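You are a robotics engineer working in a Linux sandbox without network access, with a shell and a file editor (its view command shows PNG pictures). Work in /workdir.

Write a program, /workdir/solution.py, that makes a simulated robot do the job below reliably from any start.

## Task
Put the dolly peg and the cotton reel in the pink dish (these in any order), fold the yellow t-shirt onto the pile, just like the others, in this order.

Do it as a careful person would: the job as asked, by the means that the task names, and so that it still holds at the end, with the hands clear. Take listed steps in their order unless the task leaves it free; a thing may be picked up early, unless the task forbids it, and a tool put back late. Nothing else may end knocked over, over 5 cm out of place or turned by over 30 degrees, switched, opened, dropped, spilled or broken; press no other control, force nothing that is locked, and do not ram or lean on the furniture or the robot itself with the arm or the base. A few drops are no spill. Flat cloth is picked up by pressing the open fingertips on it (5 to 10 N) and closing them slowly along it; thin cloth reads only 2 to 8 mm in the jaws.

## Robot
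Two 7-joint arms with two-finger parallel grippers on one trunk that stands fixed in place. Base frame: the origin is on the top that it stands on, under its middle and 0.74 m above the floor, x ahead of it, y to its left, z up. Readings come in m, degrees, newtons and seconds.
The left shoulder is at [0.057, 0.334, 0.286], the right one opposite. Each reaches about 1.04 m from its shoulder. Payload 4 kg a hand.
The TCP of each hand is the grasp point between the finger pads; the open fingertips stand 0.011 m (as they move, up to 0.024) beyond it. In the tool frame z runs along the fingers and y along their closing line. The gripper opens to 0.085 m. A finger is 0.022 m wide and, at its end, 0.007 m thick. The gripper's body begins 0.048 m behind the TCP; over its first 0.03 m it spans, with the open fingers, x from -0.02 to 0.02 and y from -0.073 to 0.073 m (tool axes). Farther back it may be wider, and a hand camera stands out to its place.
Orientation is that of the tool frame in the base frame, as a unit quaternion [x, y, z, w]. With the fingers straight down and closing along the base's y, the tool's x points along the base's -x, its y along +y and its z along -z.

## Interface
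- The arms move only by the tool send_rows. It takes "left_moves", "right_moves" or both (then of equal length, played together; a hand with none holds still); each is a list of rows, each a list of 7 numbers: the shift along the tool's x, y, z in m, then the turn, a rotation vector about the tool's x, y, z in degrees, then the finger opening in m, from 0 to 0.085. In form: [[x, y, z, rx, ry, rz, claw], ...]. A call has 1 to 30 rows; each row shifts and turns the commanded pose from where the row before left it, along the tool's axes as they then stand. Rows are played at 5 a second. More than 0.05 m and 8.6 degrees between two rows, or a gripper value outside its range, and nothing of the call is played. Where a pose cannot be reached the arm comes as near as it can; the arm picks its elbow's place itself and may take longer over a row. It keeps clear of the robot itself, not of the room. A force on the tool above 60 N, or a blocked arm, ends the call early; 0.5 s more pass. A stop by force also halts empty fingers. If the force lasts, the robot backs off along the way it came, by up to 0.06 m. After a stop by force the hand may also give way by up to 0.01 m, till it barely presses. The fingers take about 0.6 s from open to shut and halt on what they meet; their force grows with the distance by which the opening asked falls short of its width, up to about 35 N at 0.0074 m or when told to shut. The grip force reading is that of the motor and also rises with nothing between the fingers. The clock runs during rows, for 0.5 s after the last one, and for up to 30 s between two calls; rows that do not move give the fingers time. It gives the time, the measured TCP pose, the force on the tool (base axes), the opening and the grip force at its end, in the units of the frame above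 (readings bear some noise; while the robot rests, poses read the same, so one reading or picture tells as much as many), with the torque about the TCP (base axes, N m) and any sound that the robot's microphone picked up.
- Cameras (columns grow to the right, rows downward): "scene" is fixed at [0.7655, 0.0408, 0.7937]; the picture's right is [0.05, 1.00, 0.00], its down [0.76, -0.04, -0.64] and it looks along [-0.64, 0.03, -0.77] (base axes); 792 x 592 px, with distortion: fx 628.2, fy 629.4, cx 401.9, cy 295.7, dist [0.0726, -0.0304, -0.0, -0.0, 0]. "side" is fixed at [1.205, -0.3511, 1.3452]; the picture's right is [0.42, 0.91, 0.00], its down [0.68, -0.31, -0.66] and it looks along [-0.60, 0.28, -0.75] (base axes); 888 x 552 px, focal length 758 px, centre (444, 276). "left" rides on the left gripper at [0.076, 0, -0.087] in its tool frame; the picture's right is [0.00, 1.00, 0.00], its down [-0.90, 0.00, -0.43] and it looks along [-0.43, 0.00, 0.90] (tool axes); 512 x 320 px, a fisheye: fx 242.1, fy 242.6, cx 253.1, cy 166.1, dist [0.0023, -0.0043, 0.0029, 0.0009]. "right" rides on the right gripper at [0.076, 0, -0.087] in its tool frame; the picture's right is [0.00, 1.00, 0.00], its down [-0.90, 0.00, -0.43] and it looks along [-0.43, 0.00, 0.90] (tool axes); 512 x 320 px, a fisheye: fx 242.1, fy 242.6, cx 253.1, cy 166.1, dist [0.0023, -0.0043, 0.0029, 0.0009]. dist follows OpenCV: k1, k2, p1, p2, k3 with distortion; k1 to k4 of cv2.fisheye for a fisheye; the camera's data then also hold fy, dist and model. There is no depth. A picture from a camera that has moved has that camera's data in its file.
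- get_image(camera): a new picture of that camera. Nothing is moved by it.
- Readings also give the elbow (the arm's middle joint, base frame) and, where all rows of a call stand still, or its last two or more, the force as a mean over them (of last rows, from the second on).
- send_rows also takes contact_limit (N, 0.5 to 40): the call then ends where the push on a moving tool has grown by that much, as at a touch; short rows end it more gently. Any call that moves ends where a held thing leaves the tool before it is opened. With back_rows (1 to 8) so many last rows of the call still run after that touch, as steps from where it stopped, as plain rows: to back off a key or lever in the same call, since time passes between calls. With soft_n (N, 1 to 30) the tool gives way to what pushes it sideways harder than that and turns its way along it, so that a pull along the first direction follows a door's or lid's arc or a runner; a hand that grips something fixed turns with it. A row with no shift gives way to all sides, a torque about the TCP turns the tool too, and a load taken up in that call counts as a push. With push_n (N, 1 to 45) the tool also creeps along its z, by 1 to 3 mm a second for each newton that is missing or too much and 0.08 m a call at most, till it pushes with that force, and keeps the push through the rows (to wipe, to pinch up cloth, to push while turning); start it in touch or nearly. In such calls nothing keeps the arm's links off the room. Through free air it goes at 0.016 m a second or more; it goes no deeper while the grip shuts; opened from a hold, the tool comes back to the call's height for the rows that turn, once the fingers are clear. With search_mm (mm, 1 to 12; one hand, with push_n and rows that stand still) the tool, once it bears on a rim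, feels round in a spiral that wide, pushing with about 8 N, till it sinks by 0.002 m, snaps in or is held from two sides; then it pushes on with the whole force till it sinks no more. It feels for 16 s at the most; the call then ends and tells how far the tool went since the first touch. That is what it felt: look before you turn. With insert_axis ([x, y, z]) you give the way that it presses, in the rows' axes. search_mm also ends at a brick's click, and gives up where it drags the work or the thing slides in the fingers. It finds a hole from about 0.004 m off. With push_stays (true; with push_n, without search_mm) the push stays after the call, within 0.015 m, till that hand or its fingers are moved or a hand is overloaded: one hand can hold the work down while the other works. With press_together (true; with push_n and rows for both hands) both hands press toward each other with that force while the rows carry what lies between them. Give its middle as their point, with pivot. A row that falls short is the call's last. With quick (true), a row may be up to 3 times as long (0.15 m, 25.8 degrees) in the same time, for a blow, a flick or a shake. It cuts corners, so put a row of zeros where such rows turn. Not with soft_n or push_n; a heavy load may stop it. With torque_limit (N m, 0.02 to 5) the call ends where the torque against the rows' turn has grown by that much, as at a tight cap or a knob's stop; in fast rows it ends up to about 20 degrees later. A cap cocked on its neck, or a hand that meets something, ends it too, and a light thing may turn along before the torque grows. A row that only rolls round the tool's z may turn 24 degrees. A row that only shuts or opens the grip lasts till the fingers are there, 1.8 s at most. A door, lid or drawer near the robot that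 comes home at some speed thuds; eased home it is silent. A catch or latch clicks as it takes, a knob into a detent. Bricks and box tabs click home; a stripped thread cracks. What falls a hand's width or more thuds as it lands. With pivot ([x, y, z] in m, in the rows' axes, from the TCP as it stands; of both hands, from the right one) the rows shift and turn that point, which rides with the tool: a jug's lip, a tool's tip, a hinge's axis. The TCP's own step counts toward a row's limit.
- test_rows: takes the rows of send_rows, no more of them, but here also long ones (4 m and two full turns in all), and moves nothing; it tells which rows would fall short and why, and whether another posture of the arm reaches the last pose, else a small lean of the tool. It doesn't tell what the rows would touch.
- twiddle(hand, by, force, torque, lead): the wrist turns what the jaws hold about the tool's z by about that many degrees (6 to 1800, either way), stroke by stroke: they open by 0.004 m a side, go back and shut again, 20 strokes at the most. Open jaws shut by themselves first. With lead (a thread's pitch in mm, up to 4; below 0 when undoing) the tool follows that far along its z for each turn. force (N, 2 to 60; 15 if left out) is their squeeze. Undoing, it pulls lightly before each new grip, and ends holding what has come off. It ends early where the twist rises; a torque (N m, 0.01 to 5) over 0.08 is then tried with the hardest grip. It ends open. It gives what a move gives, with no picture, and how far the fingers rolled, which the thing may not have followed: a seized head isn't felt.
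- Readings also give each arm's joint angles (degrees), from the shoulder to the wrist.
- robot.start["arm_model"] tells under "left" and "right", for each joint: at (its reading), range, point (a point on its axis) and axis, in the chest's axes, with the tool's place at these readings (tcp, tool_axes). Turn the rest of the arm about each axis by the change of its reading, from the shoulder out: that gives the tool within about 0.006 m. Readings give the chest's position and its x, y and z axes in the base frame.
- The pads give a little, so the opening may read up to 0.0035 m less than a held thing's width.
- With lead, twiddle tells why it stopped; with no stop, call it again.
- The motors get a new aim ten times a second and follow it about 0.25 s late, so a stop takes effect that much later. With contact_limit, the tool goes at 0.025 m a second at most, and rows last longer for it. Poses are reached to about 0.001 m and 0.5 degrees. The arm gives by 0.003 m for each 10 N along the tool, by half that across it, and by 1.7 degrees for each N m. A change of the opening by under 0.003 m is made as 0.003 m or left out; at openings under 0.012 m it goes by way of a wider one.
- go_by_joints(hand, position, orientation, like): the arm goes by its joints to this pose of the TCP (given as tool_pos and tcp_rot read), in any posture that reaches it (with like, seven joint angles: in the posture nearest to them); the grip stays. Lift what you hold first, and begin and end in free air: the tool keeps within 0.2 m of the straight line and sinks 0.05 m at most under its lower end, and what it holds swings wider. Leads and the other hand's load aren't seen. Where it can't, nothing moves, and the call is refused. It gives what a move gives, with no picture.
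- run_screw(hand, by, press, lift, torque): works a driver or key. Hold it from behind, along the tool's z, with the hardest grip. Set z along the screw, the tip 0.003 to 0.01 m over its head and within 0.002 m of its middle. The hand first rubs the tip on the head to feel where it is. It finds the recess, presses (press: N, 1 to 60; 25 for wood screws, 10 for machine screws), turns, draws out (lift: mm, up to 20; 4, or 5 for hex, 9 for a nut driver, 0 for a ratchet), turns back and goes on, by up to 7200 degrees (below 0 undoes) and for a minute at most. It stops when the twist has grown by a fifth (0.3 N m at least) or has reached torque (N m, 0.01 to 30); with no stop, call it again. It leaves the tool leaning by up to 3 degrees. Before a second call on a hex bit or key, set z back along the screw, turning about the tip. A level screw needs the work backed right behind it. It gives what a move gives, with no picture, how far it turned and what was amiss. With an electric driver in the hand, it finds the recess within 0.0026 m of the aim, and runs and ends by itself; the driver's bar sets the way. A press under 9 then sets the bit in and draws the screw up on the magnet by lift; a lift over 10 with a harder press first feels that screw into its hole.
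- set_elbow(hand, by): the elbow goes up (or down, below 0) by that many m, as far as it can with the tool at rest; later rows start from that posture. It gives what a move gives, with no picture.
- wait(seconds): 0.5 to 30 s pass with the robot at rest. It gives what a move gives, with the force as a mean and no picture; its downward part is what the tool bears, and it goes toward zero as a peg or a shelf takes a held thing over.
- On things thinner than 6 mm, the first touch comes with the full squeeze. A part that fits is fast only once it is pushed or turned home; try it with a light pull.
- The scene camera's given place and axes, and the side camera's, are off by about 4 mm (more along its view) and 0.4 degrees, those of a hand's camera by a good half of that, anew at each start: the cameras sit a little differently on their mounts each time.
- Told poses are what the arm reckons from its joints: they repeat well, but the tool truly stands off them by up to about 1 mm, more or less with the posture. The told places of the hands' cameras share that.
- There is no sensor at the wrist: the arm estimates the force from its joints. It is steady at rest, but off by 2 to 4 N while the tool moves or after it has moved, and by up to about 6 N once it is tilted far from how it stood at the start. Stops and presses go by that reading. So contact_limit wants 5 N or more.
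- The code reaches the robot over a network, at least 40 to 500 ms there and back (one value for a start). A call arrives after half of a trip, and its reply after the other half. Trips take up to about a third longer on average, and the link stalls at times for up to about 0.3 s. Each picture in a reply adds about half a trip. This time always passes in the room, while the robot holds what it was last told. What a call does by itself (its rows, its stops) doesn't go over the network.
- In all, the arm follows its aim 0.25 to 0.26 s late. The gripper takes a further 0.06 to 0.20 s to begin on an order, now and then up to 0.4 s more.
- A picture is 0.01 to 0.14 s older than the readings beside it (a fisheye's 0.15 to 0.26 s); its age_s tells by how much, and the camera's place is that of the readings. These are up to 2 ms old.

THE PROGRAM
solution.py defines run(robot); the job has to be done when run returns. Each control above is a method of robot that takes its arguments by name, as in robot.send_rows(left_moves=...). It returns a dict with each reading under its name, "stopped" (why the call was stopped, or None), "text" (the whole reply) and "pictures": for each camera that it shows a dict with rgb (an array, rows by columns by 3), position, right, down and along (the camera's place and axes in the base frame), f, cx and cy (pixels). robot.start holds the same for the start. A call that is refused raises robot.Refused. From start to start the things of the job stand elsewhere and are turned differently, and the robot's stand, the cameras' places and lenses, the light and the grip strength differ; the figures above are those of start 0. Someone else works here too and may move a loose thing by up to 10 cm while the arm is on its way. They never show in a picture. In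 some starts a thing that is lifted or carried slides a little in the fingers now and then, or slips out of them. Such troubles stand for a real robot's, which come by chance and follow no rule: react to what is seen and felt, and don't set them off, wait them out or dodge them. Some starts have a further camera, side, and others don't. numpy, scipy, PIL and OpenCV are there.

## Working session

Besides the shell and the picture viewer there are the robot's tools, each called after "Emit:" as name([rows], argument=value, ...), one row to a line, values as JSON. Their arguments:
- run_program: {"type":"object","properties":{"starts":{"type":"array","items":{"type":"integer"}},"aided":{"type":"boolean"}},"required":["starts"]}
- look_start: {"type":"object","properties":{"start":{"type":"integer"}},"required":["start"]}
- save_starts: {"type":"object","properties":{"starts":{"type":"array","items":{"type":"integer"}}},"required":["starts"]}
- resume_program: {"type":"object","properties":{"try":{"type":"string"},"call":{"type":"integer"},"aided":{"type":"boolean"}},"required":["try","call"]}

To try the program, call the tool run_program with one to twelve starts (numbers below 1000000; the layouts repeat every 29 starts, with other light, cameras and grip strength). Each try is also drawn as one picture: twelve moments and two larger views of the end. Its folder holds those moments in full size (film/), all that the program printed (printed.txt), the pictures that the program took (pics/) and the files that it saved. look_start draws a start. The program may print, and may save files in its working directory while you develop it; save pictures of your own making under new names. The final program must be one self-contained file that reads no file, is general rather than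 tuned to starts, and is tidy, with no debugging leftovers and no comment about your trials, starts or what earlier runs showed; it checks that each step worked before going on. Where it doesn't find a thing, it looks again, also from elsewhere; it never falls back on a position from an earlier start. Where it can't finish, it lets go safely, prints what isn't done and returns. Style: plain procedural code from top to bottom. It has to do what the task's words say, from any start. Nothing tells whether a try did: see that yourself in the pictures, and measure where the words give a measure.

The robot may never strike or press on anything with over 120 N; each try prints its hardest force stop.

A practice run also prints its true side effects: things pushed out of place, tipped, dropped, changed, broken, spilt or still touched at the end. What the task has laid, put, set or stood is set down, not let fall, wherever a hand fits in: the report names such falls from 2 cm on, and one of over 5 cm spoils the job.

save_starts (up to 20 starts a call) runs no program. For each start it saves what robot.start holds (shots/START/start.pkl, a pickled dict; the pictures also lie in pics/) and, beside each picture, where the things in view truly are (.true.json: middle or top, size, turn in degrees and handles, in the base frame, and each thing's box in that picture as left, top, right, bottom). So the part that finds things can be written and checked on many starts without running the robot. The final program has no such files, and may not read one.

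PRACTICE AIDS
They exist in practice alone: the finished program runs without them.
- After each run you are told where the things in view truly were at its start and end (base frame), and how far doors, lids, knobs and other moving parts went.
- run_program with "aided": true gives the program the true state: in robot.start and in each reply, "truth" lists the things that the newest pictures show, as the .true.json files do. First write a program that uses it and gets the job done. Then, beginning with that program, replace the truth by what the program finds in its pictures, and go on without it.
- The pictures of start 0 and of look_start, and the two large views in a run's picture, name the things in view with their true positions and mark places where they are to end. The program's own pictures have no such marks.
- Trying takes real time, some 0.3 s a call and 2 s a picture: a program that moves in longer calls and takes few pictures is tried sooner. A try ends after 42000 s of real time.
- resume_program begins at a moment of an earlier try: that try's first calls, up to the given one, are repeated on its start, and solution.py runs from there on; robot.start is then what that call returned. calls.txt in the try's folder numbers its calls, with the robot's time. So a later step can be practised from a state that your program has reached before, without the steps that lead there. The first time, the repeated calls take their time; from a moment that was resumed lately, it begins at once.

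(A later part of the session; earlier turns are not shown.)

```bash
cd /workdir; cat sol/1_motion.py sol/9_run.py sol/dev.py sol/variants.py sol/build.sh
```

```text
"""Put the dolly peg and the cotton reel in the dish, then fold the t-shirt onto the pile.

A hand's pose is [x, y, z, heading, lean x, lean y]: the place of the shut fingertips, the
direction of the hand's camera (the jaws close across it) and how the fingers lean from
straight down, in radians. A flat thing's frame is (origin, angle of its second axis).
"""
import cv2
import numpy as np
from scipy.spatial.transform import Rotation

HANDS = ("left", "right")
OTHER = {"left": "right", "right": "left"}
SIDE = {"left": 1.0, "right": -1.0}
SHOULDER = {"left": np.array([0.06, 0.334, 0.286]), "right": np.array([0.06, -0.334, 0.286])}
TRUNK = np.array([-0.03, 0.0])
UPPER_ARM, FOREARM, HAND, TIP = 0.4208, 0.3143, 0.334, 0.024

# Balls that stand for a hand: place in the tool frame from the fingertips, and radius.
HAND_BALLS = np.array([
    [0, 0, -0.02, 0.02], [0, 0.035, -0.08, 0.03], [0, -0.035, -0.08, 0.03],
    [0, 0, -0.14, 0.045], [0, 0, -0.2, 0.045], [0, 0, -0.27, 0.048], [0, 0, -HAND, 0.052],
    [0.076, 0, -0.115, 0.022], [0.055, 0.02, -0.2, 0.033], [0.055, -0.02, -0.2, 0.033]])
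RADII = np.r_[HAND_BALLS[:, 3], [0.046] * 4, [0.056], [0.046] * 4, [0.056], [0.047] * 4]
PITCHES = np.radians(np.arange(-52, 53, 4))

now = {}  # what is known at present: readings, grips, pictures and the things found


# ---------------------------------------------------------------- geometry

def unit(angle):
    return np.array([np.cos(angle), np.sin(angle)])


def bearing(vector):
    return np.arctan2(vector[1], vector[0])


def wrap(angle, period=2 * np.pi):
    return (angle + period / 2) % period - period / 2


def place(frame, points):
    """Base coordinates of points given across and along a flat thing."""
    origin, angle = frame
    return origin + np.asarray(points) @ np.array([unit(angle - np.pi / 2), unit(angle)])


def local(frame, points):
    origin, angle = frame
    return (np.asarray(points) - origin) @ np.array([unit(angle - np.pi / 2), unit(angle)]).T


def rectangle(size):
    return np.array([[1, 1], [1, -1], [-1, -1], [-1, 1]]) * np.array(size) / 2


def gap_to(frame, size, points):
    """How far points lie outside a rectangle (below zero inside it)."""
    out = np.abs(local(frame, points)) - np.array(size) / 2
    return np.linalg.norm(np.maximum(out, 0), axis=-1) + np.minimum(out.max(axis=-1), 0)


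# ---------------------------------------------------------------- the arms

def rotation(poses):
    poses = np.atleast_2d(poses)
    zero = np.zeros(len(poses))
    lean = Rotation.from_rotvec(np.c_[poses[:, 5], -poses[:, 4], zero])
    return lean * Rotation.from_quat(np.c_[np.cos(poses[:, 3] / 2), np.sin(poses[:, 3] / 2), zero, zero])


def note(reply):
    """Keep the readings of a reply, with each hand's pose in this program's terms."""
    now["reply"] = reply
    for hand in HANDS:
        turn = Rotation.from_quat(reply[hand + "_tcp_rot"])
        axis = turn.apply([0, 0, 1])
        tip = np.array(reply[hand + "_tool_pos"]) + TIP * axis
        lean = np.arccos(np.clip(-axis[2], -1, 1)) * unit(bearing(axis))
        camera = (Rotation.from_rotvec([-lean[1], lean[0], 0]) * turn).apply([1, 0, 0])
        outward = bearing(tip - HAND * axis - SHOULDER[hand])
        now[hand] = np.r_[tip, outward + wrap(bearing(camera) - outward), lean]
    return reply


def skeleton(hand, poses):
    """Centres of the balls that stand for an arm with its elbow up, for each pose."""
    poses = np.atleast_2d(poses)
    axes = rotation(poses).as_matrix()
    balls = poses[:, None, :3] + np.einsum("nij,kj->nki", axes, HAND_BALLS[:, :3])
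    shoulder, wrist = SHOULDER[hand], balls[:, 6]
    span = wrist - shoulder
    flat, far = np.linalg.norm(span[:, :2], axis=1) + 1e-9, np.linalg.norm(span, axis=1)
    opening = (UPPER_ARM ** 2 + far ** 2 - FOREARM ** 2) / (2 * UPPER_ARM * far)
    rise = np.arctan2(span[:, 2], flat) + np.arccos(np.clip(opening, -1, 1))
    elbow = shoulder + UPPER_ARM * np.c_[span[:, :2] * (np.cos(rise) / flat)[:, None], np.sin(rise)]
    share = np.arange(1, 6)[None, :, None] / 5
    column = shoulder * np.c_[np.ones((4, 2)), [0.75, 0.5, 0.25, 0.05]]
    return np.concatenate([balls, wrist[:, None] + (elbow - wrist)[:, None] * share,
                           elbow[:, None] + (shoulder - elbow)[:, None] * share,
                           np.broadcast_to(column, (len(poses), 4, 3))], axis=1)


def strain(hand, poses, other_pose=None):
    """Cost of poses for nearing a joint limit, the robot, the table or a wall; 1 is tight."""
    poses = np.atleast_2d(poses)
    balls = skeleton(hand, poses)
    wrist, elbow = balls[:, 6], balls[:, 14]
    span = wrist - SHOULDER[hand]
    far = np.linalg.norm(span, axis=1)
    forearm, (camera, _, fingers) = (wrist - elbow) / FOREARM, rotation(poses).as_matrix().transpose(2, 0, 1)
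    bend = np.arccos(np.clip(np.sum(forearm * fingers, axis=1), -1, 1))
    outward = np.arctan2(span[:, 1], span[:, 0])
    droop = np.sum(np.cross(forearm, fingers)[:, :2] * unit(outward + np.pi / 2).T, axis=1)
    twist = np.arctan2(np.sum(np.cross(camera, forearm) * fingers, axis=1), np.sum(camera * forearm, axis=1))
    roll = poses[:, 3] - outward
    roll += wrap(twist - roll) * np.clip(droop / 0.3, 0, 1)
    excess = [(far - 0.70) / 0.022, (0.29 - far) / 0.025, (bend - 1.85) / 0.14, (0.25 - droop) / 0.4,
              (0.16 - np.linalg.norm(span[:, :2], axis=1)) / 0.06, (np.abs(roll) - 2.5) / 0.4]
    cost = sum(np.maximum(term, 0) ** 2 for term in excess)

    def crowding(gaps, wanted):
        return np.maximum(1 - gaps.reshape(len(poses), -1).min(axis=1) / wanted, 0) ** 2

    def between(mine, fixed, radii):
        squares = (mine ** 2).sum(-1)[..., None] + (fixed ** 2).sum(-1) - 2 * mine @ fixed.T
        return np.sqrt(np.maximum(squares, 0)) - RADII[:mine.shape[1], None] - radii

    moving, radii = balls[:, :19], RADII[:19]
    others = skeleton(OTHER[hand], now[OTHER[hand]] if other_pose is None else other_pose)[0]
    cost += 3 * crowding(between(moving, others, RADII), 0.05)
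    cost += 3 * crowding(between(balls[:, :10], balls[0, 19:], RADII[19:]), 0.035)
    cost += 3 * crowding(np.linalg.norm(moving[..., :2] - TRUNK, axis=2) - radii - 0.035, 0.04)
    cost += 3 * crowding(moving[:, 1:, 2] - radii[1:], 0.025)
    low, high = now["room"]
    inside = np.minimum(moving[..., :2] - low, high - moving[..., :2]).min(axis=2)
    return cost + 3 * crowding(inside - radii, 0.03)


def easiest(hand, poses, other_pose=None, extra=0.0):
    """The least strained of some poses, upright ones first, and its cost."""
    poses = np.asarray(poses)
    cost = strain(hand, poses, other_pose) + 0.6 * (poses[:, 4:] ** 2).sum(axis=1) + extra
    return poses[np.argmin(cost)].copy(), cost.min()


def level_poses(point, headings, pitches=PITCHES):
    """Poses at a point that keep both fingertips equally high, either way round."""
    return np.array([[*point, heading, *(pitch * unit(heading))]
                     for given in headings for heading in wrap(given, np.pi) + np.pi * np.array([-1, 0, 1])
                     for pitch in pitches])


def relax(hand, pose, before, other_pose):
    """The pose with the lean, not far from the one before, that eases the arm most."""
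    steps = np.radians([-27, -19, -12, -7, -3, 0, 3, 7, 12, 19, 27])
    change = np.stack(np.meshgrid(steps, steps), axis=-1).reshape(-1, 2)
    poses = np.c_[np.tile(pose[:4], (len(change), 1)), before[4:6] + change]
    return easiest(hand, poses, other_pose, 0.6 * (change ** 2).sum(axis=1))[0]


def plan(ways, start=None):
    """Poses and openings, close together, along the hands' ways.

    A way is a list of (target, opening). A target is [x, y, z], with a heading, or with a
    heading and a lean; None keeps the pose or the opening.
    """
    last = {hand: np.r_[(start or now)[hand], now["grip"][hand]] for hand in HANDS}
    track = [dict(last)]
    for leg in zip(*ways.values()):
        begin, goal, given = dict(last), {}, {}
        for hand, (target, opening) in zip(ways, leg):
            target = last[hand][:6] if target is None else np.asarray(target, float)
            goal[hand] = np.r_[target, last[hand][len(target):6], last[hand][6] if opening is None else opening]
            given[hand] = len(target) == 6
        parts = max(max(np.linalg.norm(goal[hand][:3] - begin[hand][:3]) / 0.08,
                        abs(goal[hand][3] - begin[hand][3]) / 0.5, 1) for hand in ways)
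        for share in np.linspace(0, 1, int(np.ceil(parts)) + 1)[1:]:
            ahead = {hand: begin[hand] + share * (goal[hand] - begin[hand]) for hand in ways}
            for hand in ways:
                pose = ahead[hand][:6]
                if not given[hand]:
                    pose = relax(hand, pose, last[hand], last[OTHER[hand]][:6])
                elif share < 1 and strain(hand, pose, last[OTHER[hand]][:6])[0] > 0.6:
                    pose = relax(hand, pose, pose, last[OTHER[hand]][:6])
                last[hand] = np.r_[pose, goal[hand][6]]
            track.append(dict(last))
    return {hand: np.array([step[hand] for step in track]) for hand in ways}


def in_rows(tracks, pace):
    """The tracks in steps that fit a row, and the rows for these steps."""
    rows_needed = 0
    for track in tracks.values():
        turns = rotation(track)
        tcp = track[:, :3] - TIP * turns.apply([0, 0, 1])
        rows_needed = np.maximum(rows_needed, np.maximum(
            np.linalg.norm(np.diff(tcp, axis=0), axis=1) / pace, (turns[:-1].inv() * turns[1:]).magnitude() / 0.135))
    clock = np.r_[0, np.cumsum(rows_needed + 1e-3)]
    ticks = np.linspace(0, clock[-1], int(np.ceil(clock[-1])) + 1)
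    steps, rows = {}, {}
    for hand, track in tracks.items():
        poses = np.array([np.interp(ticks, clock, column) for column in track[:, :6].T]).T
        steps[hand] = np.c_[poses, track[np.minimum(np.searchsorted(clock, ticks), len(track) - 1), 6]]
        turns = rotation(poses)
        shifts = turns[:-1].inv().apply(np.diff(poses[:, :3] - TIP * turns.apply([0, 0, 1]), axis=0))
        rows[hand] = np.c_[shifts, np.degrees((turns[:-1].inv() * turns[1:]).as_rotvec()), steps[hand][1:, 6]]
    return steps, rows


def move(robot, ways, pace=0.045, **options):
    """Play the ways of one or both hands, passing over steps out of reach; true if they got to their ends."""
    tracks = plan(ways)
    for _ in range(8):
        steps, rows = in_rows(tracks, pace)
        reply = note(robot.send_rows(**{hand + "_moves": rows[hand][:30].tolist() for hand in ways}, **options))
        misses = sum(np.linalg.norm((steps[hand][1:31, :6] - now[hand]) * [1, 1, 1, 0.05, 0.05, 0.05], axis=1)
                     for hand in ways)
        short = misses[-1] > 0.012 * len(ways)
        reached = 1 + np.argmin(misses) if short else len(misses)
        for hand in ways:
            now["grip"][hand] = steps[hand][reached, 6]
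        last = len(steps[hand]) - 1
        if reply["stopped"] or reached == last:
            return not reply["stopped"] and not short
        tracks = {hand: np.vstack([np.r_[now[hand], now["grip"][hand]], steps[hand][min(reached + 1 + 3 * short, last):]])
                  for hand in ways}
    return False


def set_grip(robot, openings, **options):
    """Stand still and take each hand through its list of openings."""
    rows = {hand + "_moves": [[0, 0, 0, 0, 0, 0, float(width)] for width in widths]
            for hand, widths in openings.items()}
    for hand, widths in openings.items():
        now["grip"][hand] = widths[-1]
    return not note(robot.send_rows(**rows, **options))["stopped"]


def width_in(hand):
    return now["reply"][hand + "_opening"]


def raised(pose, by):
    return np.asarray(pose, float) + np.r_[0, 0, by, np.zeros(len(pose) - 3)]


def at_height(pose, height):
    return raised(pose, height - pose[2])


def lower(robot, hand, pose):
    """Bring a hand gently down to a pose; false if it bears on something on the way."""
    idle = now["reply"][hand + "_force"][2]
    move(robot, {hand: [(pose, None)]}, contact_limit=8)
    for _ in range(14):  # the arm's own drag can pass for a touch, so the force at rest decides
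        if now[hand][2] < pose[2] + 0.003 or now["reply"][hand + "_force"][2] > idle + 8:
            break
        move(robot, {hand: [(at_height(pose, max(pose[2], now[hand][2] - 0.004)), None)]})
    return now[hand][2] < pose[2] + 0.006


def rest_pose(hand):
    return np.array([0.46, SIDE[hand] * 0.26, 0.36, 0.0, 0.0, 0.0])


def stand_up(robot, hand, pose):
    """Bring a free hand to a pose high over the table, with the elbow up and the wrist unwound."""
    outward = bearing(skeleton(hand, pose)[0, 6] - SHOULDER[hand])
    swing, roll = -SIDE[hand] * np.degrees([outward, pose[3] - outward])
    try:
        note(robot.go_by_joints(hand=hand, position=(pose[:3] - TIP * rotation(pose).apply([0, 0, 1])[0]).tolist(),
                                orientation=rotation(pose).as_quat()[0].tolist(), like=[swing, 10, 0, 95, 0, 75, roll]))
    except robot.Refused:
        move(robot, {hand: [(pose, None)]})


def unwind(robot):
    """Set right each raised arm whose elbow has sunk to the side or whose wrist has rolled over."""
    for hand in HANDS:
        angles = now["reply"][hand + "_joint angles"]
        if now[hand][2] > 0.17 and (abs(angles[2]) > 25 or abs(angles[4]) > 90 or angles[5] < 0):
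            stand_up(robot, hand, now[hand])


# ---------------------------------------------------------------- the job

def begin(robot):
    now.clear()
    now.update({"grip": {hand: 0.085 for hand in HANDS}, "gain": {}, "pictures": [], "dish stood": [],
                "table": (np.array([-0.16, -0.4]), np.array([0.5, 0.4])),
                "room": (np.array([-0.2, -0.44]), np.array([0.6, 0.44]))})
    note(robot.start)


def find_shirt(robot):
    """The view from above and the mask of the shirt, wherever and however it lies, or None."""
    frame = find(robot, "shirt")
    return frame and look_over(robot, frame[0], 0.42, 0.02)


def fold_shirt(robot):
    """Fold the shirt onto the pile, starting over till it lies there neatly."""
    while time_left():
        now["pile"] = now.get("pile") or find_pile(robot)
        seen = find_shirt(robot)
        if now["pile"] is None or seen is None:
            return False
        choose_work_place()
        log('pile', now['pile'][0], np.degrees(now['pile'][1]), 'work', now['work'])
        stood = len(now["dish stood"])
        zone = ((now["work"] + [0.03, 0], np.pi / 2), (0.6, 0.5))
        for _ in range(2):
            make_room(robot, zone, seen[0]["xy"][seen[1]][::20])
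        if gap_to(*zone, place(now["dish"], rectangle(DISH_SIZE))).min() < -0.03:
            return False
        if len(now["dish stood"]) > stood:
            seen = find_shirt(robot) or seen
        if fold_sides(robot, *seen) and fold_in_half(robot):
            bring_dish_back(robot, place(now["shirt"], np.mgrid[-0.1:0.11:0.02, -0.12:0.13:0.02].reshape(2, -1).T))
            now["pile"] = find_pile(robot) or now["pile"]
            if put_on_pile(robot) and lies_neatly(robot):
                return True
        log('AGAIN')
        put_down(robot)
        rest(robot, HANDS)
        now["pictures"] = [take_picture(robot, hand) for hand in HANDS] + now["pictures"][2:]
    return False


def run(robot):
    begin(robot)
    survey(robot)
    log('table', now['table'], now['room'])
    undone = []
    for name in ("reel", "peg"):
        if not put_in_dish(robot, name):
            undone.append(f"the {name} is not in the dish")
    if undone or not fold_shirt(robot):
        undone.append("the t-shirt is not folded onto the pile")
    if "dish" in now and not bring_dish_back(robot):
        undone.append("the dish is not back in its place")
    rest(robot, HANDS)
    print("Not done: " + "; ".join(undone) if undone else "Done.")


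import time as _time, json as _json, traceback as _tb
np.set_printoptions(precision=3, suppress=True, linewidth=220)
_T0 = _time.time()
def log(*a):
    with open('log.txt', 'a') as f: print(*a, file=f)
def _truth(r):
    t = r.get('truth')
    return t if isinstance(t, list) else (t or {}).get('things', [])
class Spy:
    def __init__(s, robot): s.r = robot; s.start = robot.start; s.Refused = robot.Refused; s.n = 0; s.truth = {t['name']: t for t in _truth(robot.start)}
    def __getattr__(s, name):
        def call(**kw):
            import inspect
            who = '/'.join(f.function for f in inspect.stack(0)[1:5] if f.function not in ('move', 'set_grip', '<listcomp>', 'run', '_run'))
            s.n += 1
            if _time.time() - _T0 > V.get('limit', 7000): raise TimeoutError
            try: r = getattr(s.r, name)(**kw)
            except s.Refused as e: log(s.n, name, who, 'REFUSED', e); raise
            for t in _truth(r): s.truth[t['name']] = t
            if V.get('dz') and 'left_tool_pos' in r:
                r = dict(r)
                for h in HANDS: r[h + '_tool_pos'] = [round(a - b, 4) for a, b in zip(r[h + '_tool_pos'], (0, 0, V['dz']))]
            opts = {k: (len(v) if k.endswith('moves') else v) for k, v in kw.items() if k not in ('position', 'orientation', 'like')}
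            line = f"{s.n} t={r.get('time', 0):.1f} real={_time.time() - _T0:.0f} {who} {opts}"
            if name == 'get_image':
                with open('state_%03d.json' % s.n, 'w') as f: _json.dump({'poses': {h: now[h].tolist() for h in HANDS}, 'open': {h: width_in(h) for h in HANDS}, 'gain': {h: g.tolist() for h, g in now['gain'].items()}, 'table': np.array(now['table']).tolist(), 'truth': _truth(r), 'who': who}, f)
            elif 'left_tool_pos' in r:
                for h in HANDS:
                    if h + '_moves' in kw or kw.get('hand') == h:
                        line += f"\n      {h[0]} {r[h + '_tool_pos']} F{r[h + '_force']} o{r[h + '_opening']} g{r[h + '_finger_force']} q{[round(q) for q in r[h + '_joint angles']]}"
                if r['stopped']: line += '\n      STOP ' + str(r['stopped'])
                for l in r['text'].split('\n'):
                    if l and not l.startswith(('time', 'left_', 'right_', 'chest', 'truth')) and 'joints allow' not in l: line += '\n      # ' + l[:300]
            log(line)
            return r
        return call
_run = run
def run(robot):
    global SPY
    SPY = Spy(robot)
    try: _run(SPY)
    except Exception:
        log(_tb.format_exc()); print(_tb.format_exc()[-300:])
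import os as _os
START = int(_os.getcwd().split('start')[-1])
V = dict(aside=0.15, notch=0.02, tee=0.83, sleeve=(0.204, 0.085), shoulder=None, hem=(0.115, 0.41), far=(0.211, 0.118), whole=0.84, wide=0.215, sweep1=0.025, sweep2=0.02, sweep3=0.035, tilt=0.5, hemin=0.017, hemspan=0.069, short=0.045, grips=((0.027, 0.02, 27, 0.18), (0.022, 0.017, 35, 0.22), (0.024, 0.02, 10, 0.12)), open=0.062, left=0.15, back=0.0, endz=0.02, off=0.025, pinches=[((1, .75, .5, 0), 8)])
exec(open('/workdir/sol/variants.py').read())
_pinches = [START]
def pinch_pattern(opening):
    if opening != PINCH: return (1, .75, .5, 0), 8
    _pinches[0] += 1; p = V['pinches'][_pinches[0] % len(V['pinches'])]; log('PINCH', p); return p
_shown = [0]
def robot0(): return SPY
def show(robot, tag, view=None, mask=None, outline=None, spots=None, cam=True):
    _shown[0] += 1; name = 'v%02d_%s' % (_shown[0], tag.split()[0])
    if view is not None:
        im = view['rgb'][..., ::-1].copy(); im[~view['known']] //= 2
        im[cv2.Canny(mask.astype('u1') * 255, 1, 2) > 0] = (255, 0, 0)
        if outline is not None: cv2.polylines(im, [((outline - view['xy'][0, 0]) / view['cell'])[:, ::-1].astype('i4')], True, (0, 0, 255), 1)
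        for p in ([] if spots is None else spots): cv2.circle(im, tuple(int(v) for v in ((p - view['xy'][0, 0]) / view['cell'])[::-1]), 4, (255, 0, 255), -1)
        cv2.putText(im, tag, (4, im.shape[0] - 8), 0, .55, (0, 0, 255), 2); cv2.imwrite(name + '_top.png', im)
    if cam:
        spot = np.r_[now['pile'][0] if tag[:3] in ('end', 'ove') or tag == 'down' and now['left'][2] > 0.045 else now['work'] + [0.08, 0], 0.1]; best = None
        for cam in ('scene', 'side'):
            c = robot.start['pictures'].get(cam)
            if c:
                d = spot - c['position']; z = d @ c['along']; h, w = c['rgb'].shape[:2]
                room = min((w / 2 - abs(d @ c['right']) / z * c['f']), (h / 2 - abs(d @ c['down']) / z * c['f'])) * z / c['f']
                score = min(room, .33) - .02 * z
                if best is None or score > best[0]: best = (score, cam)
        p = robot.get_image(camera=best[1])['pictures'][best[1]]; cv2.imwrite(name + '_cam.png', p['rgb'][..., ::-1])
    t = SPY.truth.get('yellow t-shirt', {})
    log('SHOW', tag, {k: t.get(k) for k in ('centre', 'own_corners', 'neck', 'lies_open', 'top_z')})

_plan = plan
def plan(ways, start=None):
    if start: return _plan(ways, start)
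    tr = _plan(ways); n = len(next(iter(tr.values())))
    for h in tr:
        c = [strain(h, tr[h][k, :6], tr[OTHER[h]][k, :6] if OTHER[h] in tr else None)[0] for k in range(n)]
        if max(c) > 0.8: log('   STRAIN', h, np.round(max(c), 2), int(np.argmax(c)), '/', n, tr[h][np.argmax(c), :6])
    return tr

V.update(limit=10500, pinches=[((1, .75, .5, 0), 8), ((1, 0), 8), ((1, .5, 0), 5.5), ((1, .75, .5, .25, 0), 8)])
if START in (12, 17, 26, 13, 15, 10): V.update(shoulder=(0.171, 0.065))
if START in (9, 17, 8): V.update(tilt=0.0)
if START in (14, 26, 0, 15, 10): V.update(tilt=0.8)
if START in (12, 14, 17, 0, 4, 10): V.update(sweep3=0.045)
else: V.update(sweep3=0.03)
cd /workdir/sol; cat [1-9]_*.py > /workdir/tmp/clean.py; cat /workdir/tmp/clean.py dev.py > /workdir/solution.py; python -c "import ast;ast.parse(open('/workdir/solution.py').read())"
```

```bash
cd /workdir; cat sol/2_sight.py
```

```text
# ---------------------------------------------------------------- seeing

# Hue from, hue to (0 to 180) and least saturation, once the table is made grey.
COLOURS = {"yellow": (19, 34, 140), "pink": (150, 178, 45), "teal": (70, 96, 70),
           "blue": (97, 125, 55), "wood": (8, 28, 50), "any": (0, 180, 60)}
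TABLE_SIZE = (0.71, 1.39)


def pixels_of(picture, points):
    """Where points fall in a hand camera's picture, and whether they are in view."""
    ray = points - np.asarray(picture["position"], np.float32)
    x, y, z = (ray @ np.asarray(picture[axis], np.float32) for axis in ("right", "down", "along"))
    off = np.hypot(x, y) + 1e-9
    angle = np.arctan2(off, z)
    scale = angle * np.polyval([*picture["dist"][::-1], 1], angle ** 2) / off
    column, row = x * scale * picture["f"] + picture["cx"], y * scale * picture["fy"] + picture["cy"]
    height, width = picture["rgb"].shape[:2]
    seen = (angle < 1.05) & (column > 1) & (column < width - 2) & (row > 1) & (row < height - 2)
    return column.astype(np.float32), row.astype(np.float32), seen


def take_picture(robot, hand):
    """A hand camera's picture with the table made grey and the robot's own parts marked."""
    picture = dict(robot.get_image(camera=hand)["pictures"][hand])
    rgb = picture["rgb"].astype(np.float32)
    if hand not in now["gain"]:
        patch = np.stack(np.meshgrid(np.arange(0.12, 0.43, 0.01), SIDE[hand] * np.arange(-0.2, 0.38, 0.01), [0]), -1)
        column, row, seen = pixels_of(picture, patch.reshape(-1, 3))
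        samples = rgb[row[seen].astype(int), column[seen].astype(int)]
        dimmest = samples.min(axis=1)
        now["gain"][hand] = 190 / np.median(samples[dimmest >= np.percentile(dimmest, 75)], axis=0)
    picture["rgb"] = np.clip(rgb * now["gain"][hand], 0, 255).astype(np.uint8)
    hsv = cv2.cvtColor(cv2.blur(picture["rgb"], (3, 3)), cv2.COLOR_RGB2HSV)
    hidden = (hsv[..., 2] < 75) & (hsv[..., 1] < 110)
    _, labels = cv2.connectedComponents(cv2.morphologyEx(hidden.astype(np.uint8), cv2.MORPH_OPEN, np.ones((3, 3))))
    hidden = cv2.dilate((hidden & np.isin(labels, labels[-3][labels[-3] > 0])).astype(np.uint8), np.ones((7, 7)))
    pose, half = now[hand], width_in(hand) / 2
    for sign in (1, -1):
        finger = np.array([[x, sign * y, z] for x in (-0.013, 0.013) for y in (half - 0.002, half + 0.011)
                           for z in (0.002, -0.05)])
        column, row, _ = pixels_of(picture, pose[:3] + rotation(pose).apply(finger))
        cv2.fillConvexPoly(hidden, cv2.convexHull(np.c_[column, row].astype(np.int32)), 1)
    balls = np.r_[skeleton(OTHER[hand], now[OTHER[hand]])[0], skeleton(hand, pose)[0, 15:]]
    for centre, radius in zip(balls, np.r_[RADII, RADII[15:]]):
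        ray = centre - picture["position"]
        if ray @ picture["along"] > 0.2 * np.linalg.norm(ray):
            side = np.cross(ray, picture["down"])
            rim = np.array([side, np.cross(ray, side)])
            rim = unit(np.arange(0, 6.28, 0.4)).T @ (rim / np.linalg.norm(rim, axis=1)[:, None])
            column, row, _ = pixels_of(picture, centre + 1.1 * radius * rim)
            cv2.fillPoly(hidden, [np.c_[column, row].astype(np.int32)], 1)
    picture["hidden"] = hidden
    return picture


def from_above(picture, centre, reach, height, cell):
    """The picture laid onto a level plane around a centre; rows run along x, columns along y."""
    reach = np.broadcast_to(reach, 2)
    x, y = (np.arange(c - r, c + r, cell, dtype=np.float32) for c, r in zip(centre, reach))
    points = np.stack(np.broadcast_arrays(x[:, None], y[None], np.float32(height)), axis=-1)
    column, row, seen = pixels_of(picture, points)
    rgb = cv2.remap(picture["rgb"], column, row, cv2.INTER_LINEAR)
    seen &= cv2.remap(picture["hidden"], column, row, cv2.INTER_NEAREST) == 0
    low, high = now["table"]
    on_table = ((points[..., :2] > low) & (points[..., :2] < high)).all(axis=-1)
    return {"rgb": rgb, "hsv": cv2.cvtColor(rgb, cv2.COLOR_RGB2HSV), "xy": points[..., :2],
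            "seen": seen, "known": seen & on_table, "cell": cell}


def coloured(view, *names):
    hue, saturation, value = np.moveaxis(view["hsv"], -1, 0)
    mask = np.zeros(hue.shape, bool)
    for name in names:
        first, last, least = COLOURS[name]
        mask |= (hue >= first) & (hue <= last) & (saturation >= least)
    return mask & (value > 35) & (saturation > 125 - 0.4 * value) & view["known"]


def grown(view, mask, by):
    size = 2 * max(int(round(abs(by) / view["cell"])), 1) + 1
    disc = cv2.getStructuringElement(cv2.MORPH_ELLIPSE, (size, size))
    return (cv2.dilate if by > 0 else cv2.erode)(mask.astype(np.uint8), disc) > 0


def blobs(view, mask, least_area):
    """The connected parts of a mask that are large enough, largest first."""
    count, labels, stats, _ = cv2.connectedComponentsWithStats(mask.astype(np.uint8))
    order = sorted(range(1, count), key=lambda k: -stats[k, cv2.CC_STAT_AREA])
    return [labels == k for k in order if stats[k, cv2.CC_STAT_AREA] * view["cell"] ** 2 >= least_area]


def box_of(points):
    """Frame (second axis along the longer side) and size of the least rectangle round points."""
    centre, size, degrees = cv2.minAreaRect(np.asarray(points * 1000, np.float32))
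    angle = np.radians(degrees + (90 if size[1] > size[0] else 0))
    return (np.array(centre) / 1000, angle), np.sort(size) / 1000


def painted(view, outline):
    """The mask of an outline given in base coordinates."""
    mask = np.zeros(view["known"].shape, np.uint8)
    corners = (outline - view["xy"][0, 0])[:, ::-1] / view["cell"]
    return cv2.fillPoly(mask, [np.round(corners * 8).astype(np.int32)], 1, shift=3) > 0


def overlap(view, mask, outline):
    shape = painted(view, outline) & view["known"]
    return (shape & mask).sum() / max((shape | mask).sum(), 1)


def match(view, mask, outline, angles, traced=0):
    """The frame in which an outline covers a mask best, and how well (up to 1).

    With traced, only the rim along so many of the outline's first points counts.
    """
    cell = view["cell"]
    evidence = cv2.GaussianBlur(np.where(mask, 1.0, -1.0 * view["known"]).astype(np.float32), (0, 0), 0.004 / cell)
    best = (-np.inf, None)
    for angle in angles:
        corners = place((np.zeros(2), angle), outline) / cell
        low = np.floor(corners.min(axis=0) - 0.03 / cell)
        stamp, rim = np.zeros((2, *(corners.max(axis=0) + 0.03 / cell - low + 1).astype(int)), np.uint8)
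        corners = np.round((corners - low)[:, ::-1] * 8).astype(np.int32)
        stamp = cv2.fillPoly(stamp, [corners], 255, cv2.LINE_AA, 3).astype(np.float32) / 255
        if traced:
            stamp = (2 * stamp - 1) * cv2.polylines(rim, [corners[:traced]], False, 1, int(0.05 / cell), shift=3)
        score = cv2.filter2D(evidence, -1, stamp / np.abs(stamp).sum(), anchor=(0, 0), borderType=cv2.BORDER_CONSTANT)
        spot = np.unravel_index(np.argmax(score), score.shape)
        if score[spot] > best[0]:
            best = (score[spot], (view["xy"][spot] - low * cell, angle))
    return best[1], best[0] if traced else overlap(view, mask, place(best[1], outline))


def edge_profile(views, axis, band):
    """Places along an axis and how sharp a long, straight edge runs across each."""
    profiles = []
    for view in views:
        shade = cv2.GaussianBlur(np.log(view["rgb"].astype(np.float32) + 10), (0, 0), 0.7)
        step = np.roll(shade, 2, axis) - np.roll(shade, -2, axis)
        step -= (np.roll(step, 4, axis) + np.roll(step, -4, axis)) / 2
        plain = grown(view, view["seen"] & ~coloured(view, "yellow", "pink", "teal"), -0.025)
        across = view["xy"][..., 1 - axis]
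        usable = plain & (across > band[0]) & (across < band[1])
        median = np.ma.median(np.ma.masked_where(np.dstack([~usable] * 3), step), axis=1 - axis)
        strength = np.ma.sqrt((median ** 2).sum(axis=-1))
        profiles.append(np.ma.masked_where(usable.sum(axis=1 - axis) * view["cell"] < 0.2, strength))
    places = np.moveaxis(views[0]["xy"][..., axis], axis, 0)[:, 0]
    return places.astype(float), np.ma.stack(profiles).mean(axis=0).filled(0)


def measure_table(pictures):
    """Keep the corners of the table's top, and of the room that the arms may use over it."""
    now["table"] = (np.full(2, -np.inf), np.full(2, np.inf))
    views = [from_above(picture, (0.25, 0), (0.5, 1.15), 0, 0.004) for picture in pictures]
    x, sharp = edge_profile(views, 0, (-0.35, 0.35))
    edges = np.flatnonzero((x > 0.3) & (sharp > 0.07))
    front = x[edges[0] + np.argmax(sharp[edges[0]:edges[0] + 7])] if len(edges) else 0.5
    y, sharp = edge_profile(views, 1, (front - 0.55, front - 0.01))
    pairs = np.sqrt(sharp + 0.01)
    pairs = pairs[:, None] * pairs * (np.abs(y - y[:, None] - TABLE_SIZE[1]) < 0.018) * (y[:, None] < -0.37) * (y > 0.37)
    right, left = y[list(np.unravel_index(np.argmax(pairs), pairs.shape))]
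    floor = np.mean([coloured(view, "wood")[view["xy"][..., 0] > front].sum() for view in views]) * 0.004 ** 2
    now["table"] = (np.array([front - TABLE_SIZE[0], right]), np.array([front, left]))
    now["room"] = (now["table"][0] - 0.02, now["table"][1] + [0.25 if floor > 0.02 else 0.02, 0.03])
```

```bash
cd /workdir; cat sol/3_things.py; cat tmp/ed.py; ls runs | tail -30
```

```text
# ---------------------------------------------------------------- finding things

DISH_SIZE, DISH_RIM = (0.10, 0.15), 0.035
PILE_SIZE, PACKET_SIZE, PILE_TOP = (0.168, 0.208), (0.176, 0.217), 0.042  # its flat top, and its outline
HEIGHT = {"peg": 0.008, "reel": 0.021, "dish": DISH_RIM, "pile": PILE_TOP, "shirt": 0.025}
POSTS = np.concatenate([centre[:2] + 0.052 * unit(np.arange(0, 6.28, 0.3)).T for centre in (*SHOULDER.values(), TRUNK)])


def survey(robot):
    """Raise both hands, measure the table and keep the pictures for finding things."""
    for hand in sorted(HANDS, key=lambda name: SIDE[name] * now[name][1]):
        stand_up(robot, hand, rest_pose(hand))
    for outward in (False, True):
        low, high = now["table"]
        extent = {"left": high[1], "right": -low[1]}
        ways = {hand: [([0.42, SIDE[hand] * (max(extent[hand] - 0.4, 0.1) if outward else 0.26), 0.38, 0], 0.0)]
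                for hand in HANDS}
        move(robot, ways)
        now["pictures"] += [take_picture(robot, hand) for hand in HANDS]
        measure_table(now["pictures"])
    rest(robot, HANDS)


def rest(robot, hands):
    hands = [hand for hand in hands if np.abs(now[hand] - rest_pose(hand)).max() > 0.02]
    if hands:
        move(robot, {hand: [(at_height(now[hand][:3], max(now[hand][2], 0.14)), None), (rest_pose(hand), None)]
                     for hand in hands})
        unwind(robot)


def spot(picture, name, centre, reach, cell):
    """Frame of a thing in one picture and how fully it shows, or None."""
    view = from_above(picture, centre, reach, HEIGHT[name], cell)
    if name in ("peg", "reel"):
        large = sum(blobs(view, coloured(view, "yellow", "pink", "teal"), 0.003), np.zeros_like(view["known"])) > 0
        mask = coloured(view, "wood", "blue", "yellow") & ~grown(view, large, 0.005)
        mask = grown(view, grown(view, grown(view, mask, 0.003), -0.006), 0.003) & grown(view, view["known"], -0.004)
        found = []
        for blob in blobs(view, mask, 0.0005):
            frame, size = box_of(view["xy"][blob])
            blue = (blob & coloured(view, "blue")).sum() / blob.sum()
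            low, high = now["table"]
            if (frame[0] < low + [0.08, 0.012]).any() or (frame[0] > high - 0.008).any() or size[1] > 0.13:
                continue
            if "dish" in now and gap_to(now["dish"], DISH_SIZE, frame[0]) < 0:
                continue
            if name == "peg" and blue < 0.05 and size[1] > 0.06 and size[0] < 0.03:
                found.append((frame, 1 - abs(size[1] - 0.096) * 10 - abs(size[0] - 0.016) * 20))
            if name == "reel" and 0.022 < size[0] < 0.05 and (blue > 0.05 or size[1] < 0.065):
                found.append((frame, 0.8 + min(blue, 0.2) - abs(size[0] - 0.034) * 20))
        return max(found, key=lambda entry: entry[1], default=None)
    colour = {"dish": "pink", "pile": "teal", "shirt": "yellow"}[name]
    parts = blobs(view, coloured(view, colour), 0.002 if name == "dish" else 0.008)
    if not parts:
        return None
    mask = grown(view, grown(view, parts[0], 0.02), -0.02)
    frame, size = box_of(view["xy"][mask])
    if name == "shirt":
        return frame, (grown(view, mask, 0.01) & view["known"]).sum() / grown(view, mask, 0.01).sum()
    view = from_above(picture, frame[0], 0.2, HEIGHT[name], 0.002)
    mask = grown(view, grown(view, coloured(view, colour), 0.004), -0.004)
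    if name == "dish":
        points = view["xy"][grown(view, mask, -0.003)]
        mask = painted(view, cv2.convexHull(points.astype(np.float32))[:, 0]) & view["known"] | mask if len(points) else mask
    outline = rectangle(DISH_SIZE if name == "dish" else PILE_SIZE)
    frame, _ = match(view, mask, outline, np.radians(np.arange(0, 180, 9)))
    frame, fit = match(view, mask, outline, frame[1] + np.radians(np.arange(-6, 6.1, 1.5)))
    shape = painted(view, place(frame, outline))
    return frame, fit * (shape & view["known"]).sum() / shape.sum()


def look_pose(hand, point, height, other_pose=None):
    """Pose in which a hand's camera stands about that high over a point, and its cost."""
    outward = bearing(point[:2] - SHOULDER[hand][:2])
    poses = []
    for heading in outward + np.radians([0, -30, 30, -60, 60]):
        for lean in ([0.0, 0.0], *(np.radians(tilt) * unit(outward) for tilt in (-30, -15, 15, 30, 45))):
            pose = np.r_[0, 0, 0, heading, lean]
            gaze, camera = rotation(pose).apply([[-0.2, 0, 0.98], [0.076, 0, -0.111]])
            pose[:3] = np.r_[point[:2], 0] - gaze * height - camera
            poses.append(pose)
    return easiest(hand, poses, other_pose, 0.1 * (np.array(poses)[:, 3] - outward) ** 2)


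def look_at(robot, hand, point, height):
    pose, cost = look_pose(hand, point, height)
    if cost < 1.5:
        first = [(at_height(now[hand][:3], 0.13), None)] if now[hand][2] < 0.09 else []
        move(robot, {hand: first + [(pose, 0.0)]})
    return take_picture(robot, hand)


def nearest_hand(point):
    return "left" if point[1] > 0 else "right"


def find(robot, name):
    """Frame of a thing, from the pictures at hand or from new ones, checked by a near look."""
    low, high = now["table"]
    lookouts = [(x, y) for x in (0.3, 0.08) for y in np.linspace(low[1] + 0.2, high[1] - 0.2, 4)]
    pictures = now["pictures"]
    for lookout in [None, *lookouts]:
        if lookout is not None:
            rest(robot, [OTHER[nearest_hand(lookout)]])
            pictures = [look_at(robot, nearest_hand(lookout), np.array(lookout), 0.45)]
        found = [spot(picture, name, (low + high) / 2, (high - low) / 2, 0.003) for picture in pictures]
        for frame, _ in sorted(filter(None, found), key=lambda entry: -entry[1])[:2]:
            hand = nearest_hand(frame[0])
            rest(robot, [OTHER[hand]])
            for _ in range(3):
                picture = look_at(robot, hand, frame[0], 0.3 if name in ("peg", "reel", "dish") else 0.42)
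                near = spot(picture, name, frame[0], 0.25, 0.002)
                if near is None:
                    break
                moved, frame = np.linalg.norm(near[0][0] - frame[0]), near[0]
                log('near', name, near)
                if near[1] > 0.55 and moved < 0.05:
                    now["latest"] = picture
                    return frame
    return None


def find_pile(robot):
    """The pile's frame, with its second axis running from the collar to the fold."""
    frame = find(robot, "pile")
    if frame is None:
        return None
    view = from_above(now["latest"], frame[0], 0.18, PILE_TOP, 0.0015)
    shade = np.log(view["rgb"][..., 1].astype(np.float32) + 5)
    lines = np.abs(cv2.GaussianBlur(shade, (0, 0), 1.5) - cv2.GaussianBlur(shade, (0, 0), 5))
    inner = grown(view, coloured(view, "teal"), -0.014)
    across, along = np.moveaxis(local(frame, view["xy"]), -1, 0)
    marks = [lines[inner & (np.abs(across) < 0.055) & (sign * along > 0.04)].mean() for sign in (-1, 1)]
    return frame[0], frame[1] + (0 if marks[0] > marks[1] else np.pi)


# ---------------------------------------------------------------- the peg, the reel and the dish

# Place in the dish (across, along), opening to come down with, and the width in the jaws.
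SMALL = {"reel": ((0.017, 0.027), 0.058, 0.031), "peg": ((-0.017, -0.008), 0.042, 0.015)}
CARRY_HEIGHT = 0.053


def plan_carry(name, frame, dish, hands=HANDS):
    """Hand and poses to take a small thing and to set it in the dish, with the same pitch."""
    view = from_above(now["latest"], frame[0], 0.1, 0.015, 0.004)
    clutter = view["xy"][coloured(view, "any")]
    clutter = clutter[gap_to(frame, (0.03, 0.11) if name == "peg" else (0.055, 0.055), clutter) > 0]
    lying = name == "peg" or coloured(view, "blue")[gap_to(frame, (0.012, 0.012), view["xy"]) < 0].mean() > 0.7
    grasps = [frame[1]] if lying else np.radians(np.arange(0, 180, 15))
    sets = [dish[1]] if name == "peg" else dish[1] + np.radians([60, 75, 90, 105, 120])
    choices = []
    for hand in hands:
        for pitch in np.radians(np.arange(-45, 46, 7.5)):
            takes = level_poses([*frame[0], 0.004], grasps, [pitch])
            fingers = frame[0] + 0.034 * np.array([unit(takes[:, 3] + turn).T for turn in (np.pi / 2, -np.pi / 2)])
            room = np.linalg.norm(fingers[:, :, None] - clutter, axis=-1).min(axis=(0, 2), initial=1)
            idle = rest_pose(OTHER[hand])
            take, cost = easiest(hand, takes, idle, np.maximum(1 - room / 0.025, 0) ** 2 * 2 + 0.02 * takes[:, 3] ** 2)
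            puts = level_poses([*place(dish, SMALL[name][0]), 0.009], sets, [pitch])
            put, more = easiest(hand, puts, idle, 0.03 * (puts[:, 3] - take[3]) ** 2)
            choices.append((cost + more + 0.8 * (hand != nearest_hand(frame[0] + dish[0])), hand, take, put))
    return min(choices, key=lambda choice: choice[0])[1:]


def follow(pose, old, new):
    """A pose carried along with a thing from one frame to another."""
    turn = new[1] - old[1]
    lean = np.linalg.norm(pose[4:]) * unit(bearing(pose[4:]) + turn)
    return np.r_[place(new, local(old, pose[:2])), pose[2], pose[3] + turn, lean]


def same_way(frame, like):
    """A symmetric thing's frame, turned by half a turn if that brings it nearer to another."""
    return frame[0], like[1] + wrap(frame[1] - like[1], np.pi)


def contents(picture, dish):
    """Area of the wood and thread that show inside the dish."""
    view = from_above(picture, dish[0], 0.12, 0.015, 0.0015)
    inside = gap_to(dish, DISH_SIZE, view["xy"]) < -0.004
    return (grown(view, coloured(view, "wood", "blue", "yellow"), -0.0015) & inside).sum() * view["cell"] ** 2


def find_dish(robot):
    """Measure the dish anew and keep its frame."""
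    frame = None
    if "dish" in now:
        hand = nearest_hand(now["dish"][0])
        now["latest"] = look_at(robot, hand, now["dish"][0], 0.3)
        found = spot(now["latest"], "dish", now["dish"][0], 0.25, 0.002)
        frame = found[0] if found and found[1] > 0.75 else None
    frame = frame or find(robot, "dish")
    if frame is not None:
        now["dish"] = same_way(frame, now.get("dish", frame))
    return frame is not None


def take_small(robot, name, frame):
    """Grasp the peg or the reel; gives the hand and the pose to set it down in, or None."""
    opening, width = SMALL[name][1:]
    hand, take, put = plan_carry(name, frame, now["dish"])
    rest(robot, [OTHER[hand]])
    for height in (0.13, 0.06):
        move(robot, {hand: [(at_height(take, height), opening)]})
        now["latest"] = take_picture(robot, hand)
        seen = spot(now["latest"], name, frame[0], 0.16, 0.001)
        if seen is None or np.linalg.norm(seen[0][0] - frame[0]) > 0.02:
            return None
        if height > 0.1:
            frame = seen[0]
            _, take, put = plan_carry(name, frame, now["dish"], [hand])
    if lower(robot, hand, take):
        set_grip(robot, {hand: [0.0, 0.0]})
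        if width - 0.008 < width_in(hand) < width + 0.014:
            return hand, put
        set_grip(robot, {hand: [opening]})
    move(robot, {hand: [(at_height(now[hand], 0.13), None)]})
    return None


def set_in_dish(robot, name, hand, put):
    """Carry what the hand holds low over the table and set it down in the dish."""
    width = width_in(hand)
    move(robot, {hand: [(at_height(now[hand], CARRY_HEIGHT), None)]}, pace=0.02)
    for height in (CARRY_HEIGHT, 0.17, 0.17, 0.17):
        if width_in(hand) < width - 0.007:
            break
        move(robot, {hand: [(at_height(put, height), None)]}, pace=0.03)
        seen = spot(take_picture(robot, hand), "dish", now["dish"][0], 0.3, 0.002)
        if seen and np.linalg.norm(seen[0][0] - now["dish"][0]) < 0.012:
            break
        if seen and seen[1] > 0.5 and height > CARRY_HEIGHT:
            dish = same_way(seen[0], now["dish"])
            put, now["dish"] = follow(put, now["dish"], dish), dish
    if now[hand][2] > CARRY_HEIGHT + 0.02:
        move(robot, {hand: [(at_height(put, CARRY_HEIGHT), None)]}, pace=0.03)
    if width_in(hand) > width - 0.007:
        lower(robot, hand, put)
    set_grip(robot, {hand: [width + 0.011] * 2})
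    move(robot, {hand: [(at_height(now[hand], 0.07), None), (at_height(now[hand], 0.13), 0.0)]}, pace=0.025)


def put_in_dish(robot, name):
    """Put the peg or the reel in the dish and see that it lies there."""
    for _ in range(6):
        if not find_dish(robot):
            return False
        before = contents(now["latest"], now["dish"])
        frame = find(robot, name)
        if frame is None:
            return False
        held = take_small(robot, name, frame)
        if held:
            set_in_dish(robot, name, *held)
            rest(robot, [held[0]])
            if find_dish(robot) and contents(now["latest"], now["dish"]) > before + 0.0003:
                return True
        rest(robot, HANDS)
        now["pictures"] = [take_picture(robot, hand) for hand in HANDS] + now["pictures"][2:]
    return False


def dish_way_gap(start, goal, obstacles):
    """Least gap between the dish, sliding from one frame to another, and some points."""
    return min(gap_to((start[0] + share * (goal[0] - start[0]), start[1] + share * (goal[1] - start[1])),
                      DISH_SIZE, obstacles).min() for share in np.linspace(0.15, 1, 7))


def plan_slide(goals, costs):
    """Hand, rim grip and goal for sliding the dish to the best of some frames."""
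    dish, choices = now["dish"], []
    for goal, cost in zip(goals, costs):
        for hand in HANDS:
            for rim, along in (((0.047, -0.025), 0), ((-0.047, -0.025), 0), ((0.01, -0.072), np.pi / 2)):
                grips = level_poses([*place(dish, rim), 0.022], [dish[1] + along], np.radians([-30, -15, 0, 15, 30]))
                idle = rest_pose(OTHER[hand])
                middle = ((dish[0] + goal[0]) / 2, (dish[1] + goal[1]) / 2)
                later = sum(strain(hand, [follow(grip, dish, frame) for grip in grips], idle) for frame in (middle, goal))
                grip, total = easiest(hand, grips, idle, later + 0.03 * grips[:, 3] ** 2)
                choices.append((cost + total + 0.8 * (hand != nearest_hand(dish[0] + goal[0])), hand, grip, goal))
    return min(choices, key=lambda choice: choice[0])[1:]


def slide_dish(robot, goals, costs):
    """Slide the dish by its rim to one of some frames and see that it got there."""
    for _ in range(4):
        hand, grip, goal = plan_slide(goals, costs)
        rest(robot, [OTHER[hand]])
        move(robot, {hand: [(at_height(grip, 0.14), 0.026)]})
        seen = spot(take_picture(robot, hand), "dish", now["dish"][0], 0.25, 0.002)
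        if seen and np.linalg.norm(seen[0][0] - now["dish"][0]) < 0.01:
            move(robot, {hand: [(at_height(grip, 0.055), None)]})
            if lower(robot, hand, grip):
                set_grip(robot, {hand: [0.012, 0.0, 0.0]})
                now["dish stood"].append(now["dish"])
                move(robot, {hand: [(raised(follow(grip, now["dish"], goal), 0.001), None)]}, pace=0.018)
                now["dish"] = (goal[0] + now[hand][:2] - follow(grip, now["dish"], goal)[:2], goal[1])
                set_grip(robot, {hand: [0.024] * 2})
            move(robot, {hand: [(at_height(now[hand], 0.07), None), (at_height(now[hand], 0.13), 0.0)]}, pace=0.025)
        rest(robot, [hand])
        if not find_dish(robot):
            return False
        if np.linalg.norm(now["dish"][0] - goal[0]) < 0.02 and abs(now["dish"][1] - goal[1]) < 0.2:
            return True
    return False


def make_room(robot, zone, shirt):
    """Slide the dish out of a zone (frame and size), clear of the points of the shirt."""
    dish, (low, high) = now["dish"], now["table"]
    rim, corners = rectangle(DISH_SIZE), place(now["pile"], rectangle(PACKET_SIZE))
    if gap_to(*zone, place(dish, rim)).min() > 0.03:
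        return True
    obstacles = np.concatenate([shirt, POSTS, *np.linspace(corners, np.roll(corners, 1, axis=0), 12)])
    options = []
    for x in np.arange(0.1, high[0], 0.025):
        for y in np.arange(low[1] + 0.05, high[1], 0.025):
            for turn in np.radians([0, -30, 30, -60, 60, -90, 90]):
                goal = (np.array([x, y]), dish[1] + turn)
                corners = place(goal, rim)
                if (corners > low + 0.012).all() and (corners < high - 0.012).all():
                    clear = min(gap_to(*zone, corners).min(), 0.07)
                    options.append((25 * (0.07 - clear) + np.linalg.norm(goal[0] - dish[0]) + 0.1 * abs(turn), goal))
    options.sort(key=lambda option: option[0])
    free = []
    for cost, goal in options:
        fresh = all(np.linalg.norm(goal[0] - other[0]) + 0.07 * abs(goal[1] - other[1]) > 0.05 for _, other in free)
        if fresh and dish_way_gap(dish, goal, obstacles) > 0.012:
            free.append((cost, goal))
            if len(free) == 20:
                break
    return bool(free) and slide_dish(robot, [goal for _, goal in free], [cost for cost, _ in free])


def bring_dish_back(robot, shirt=None):
    """Slide the dish back the way it came, unless points of the shirt lie near that way."""
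    stops = [now["dish"], *now["dish stood"][::-1]]
    if shirt is not None and any(dish_way_gap(*leg, shirt) < 0.03 for leg in zip(stops, stops[1:])):
        return False
    if len(stops) > 1 and not (find_dish(robot) and all(slide_dish(robot, [stop], [0]) for stop in stops[1:])):
        del now["dish stood"][len(stops) - 1:]
        return False
    now["dish stood"].clear()
    return True
def sub(fn, old, new):
    fn='/workdir/sol/'+fn
    s=open(fn).read()
    assert s.count(old)==1, (fn, old, s.count(old))
    open(fn,'w').write(s.replace(old,new))
def subdef(fn, name, new):
    fn='/workdir/sol/'+fn
    s=open(fn).read()
    a=s.index('def '+name+'(')
    b=s.find('\n\n\n',a)
    if b<0: b=len(s.rstrip('\n'))
    open(fn,'w').write(s[:a]+new.strip('\n')+s[b:])
013_start22
013_start3
013_start4
013_start5
013_start6
013_start7
014_start0
014_start1
014_start10
014_start11
014_start13
014_start2
014_start22
014_start3
014_start4
014_start5
014_start6
014_start7
015_start0
015_start10
015_start12
015_start13
015_start14
015_start15
015_start17
015_start19
015_start26
015_start4
015_start8
015_start9
```

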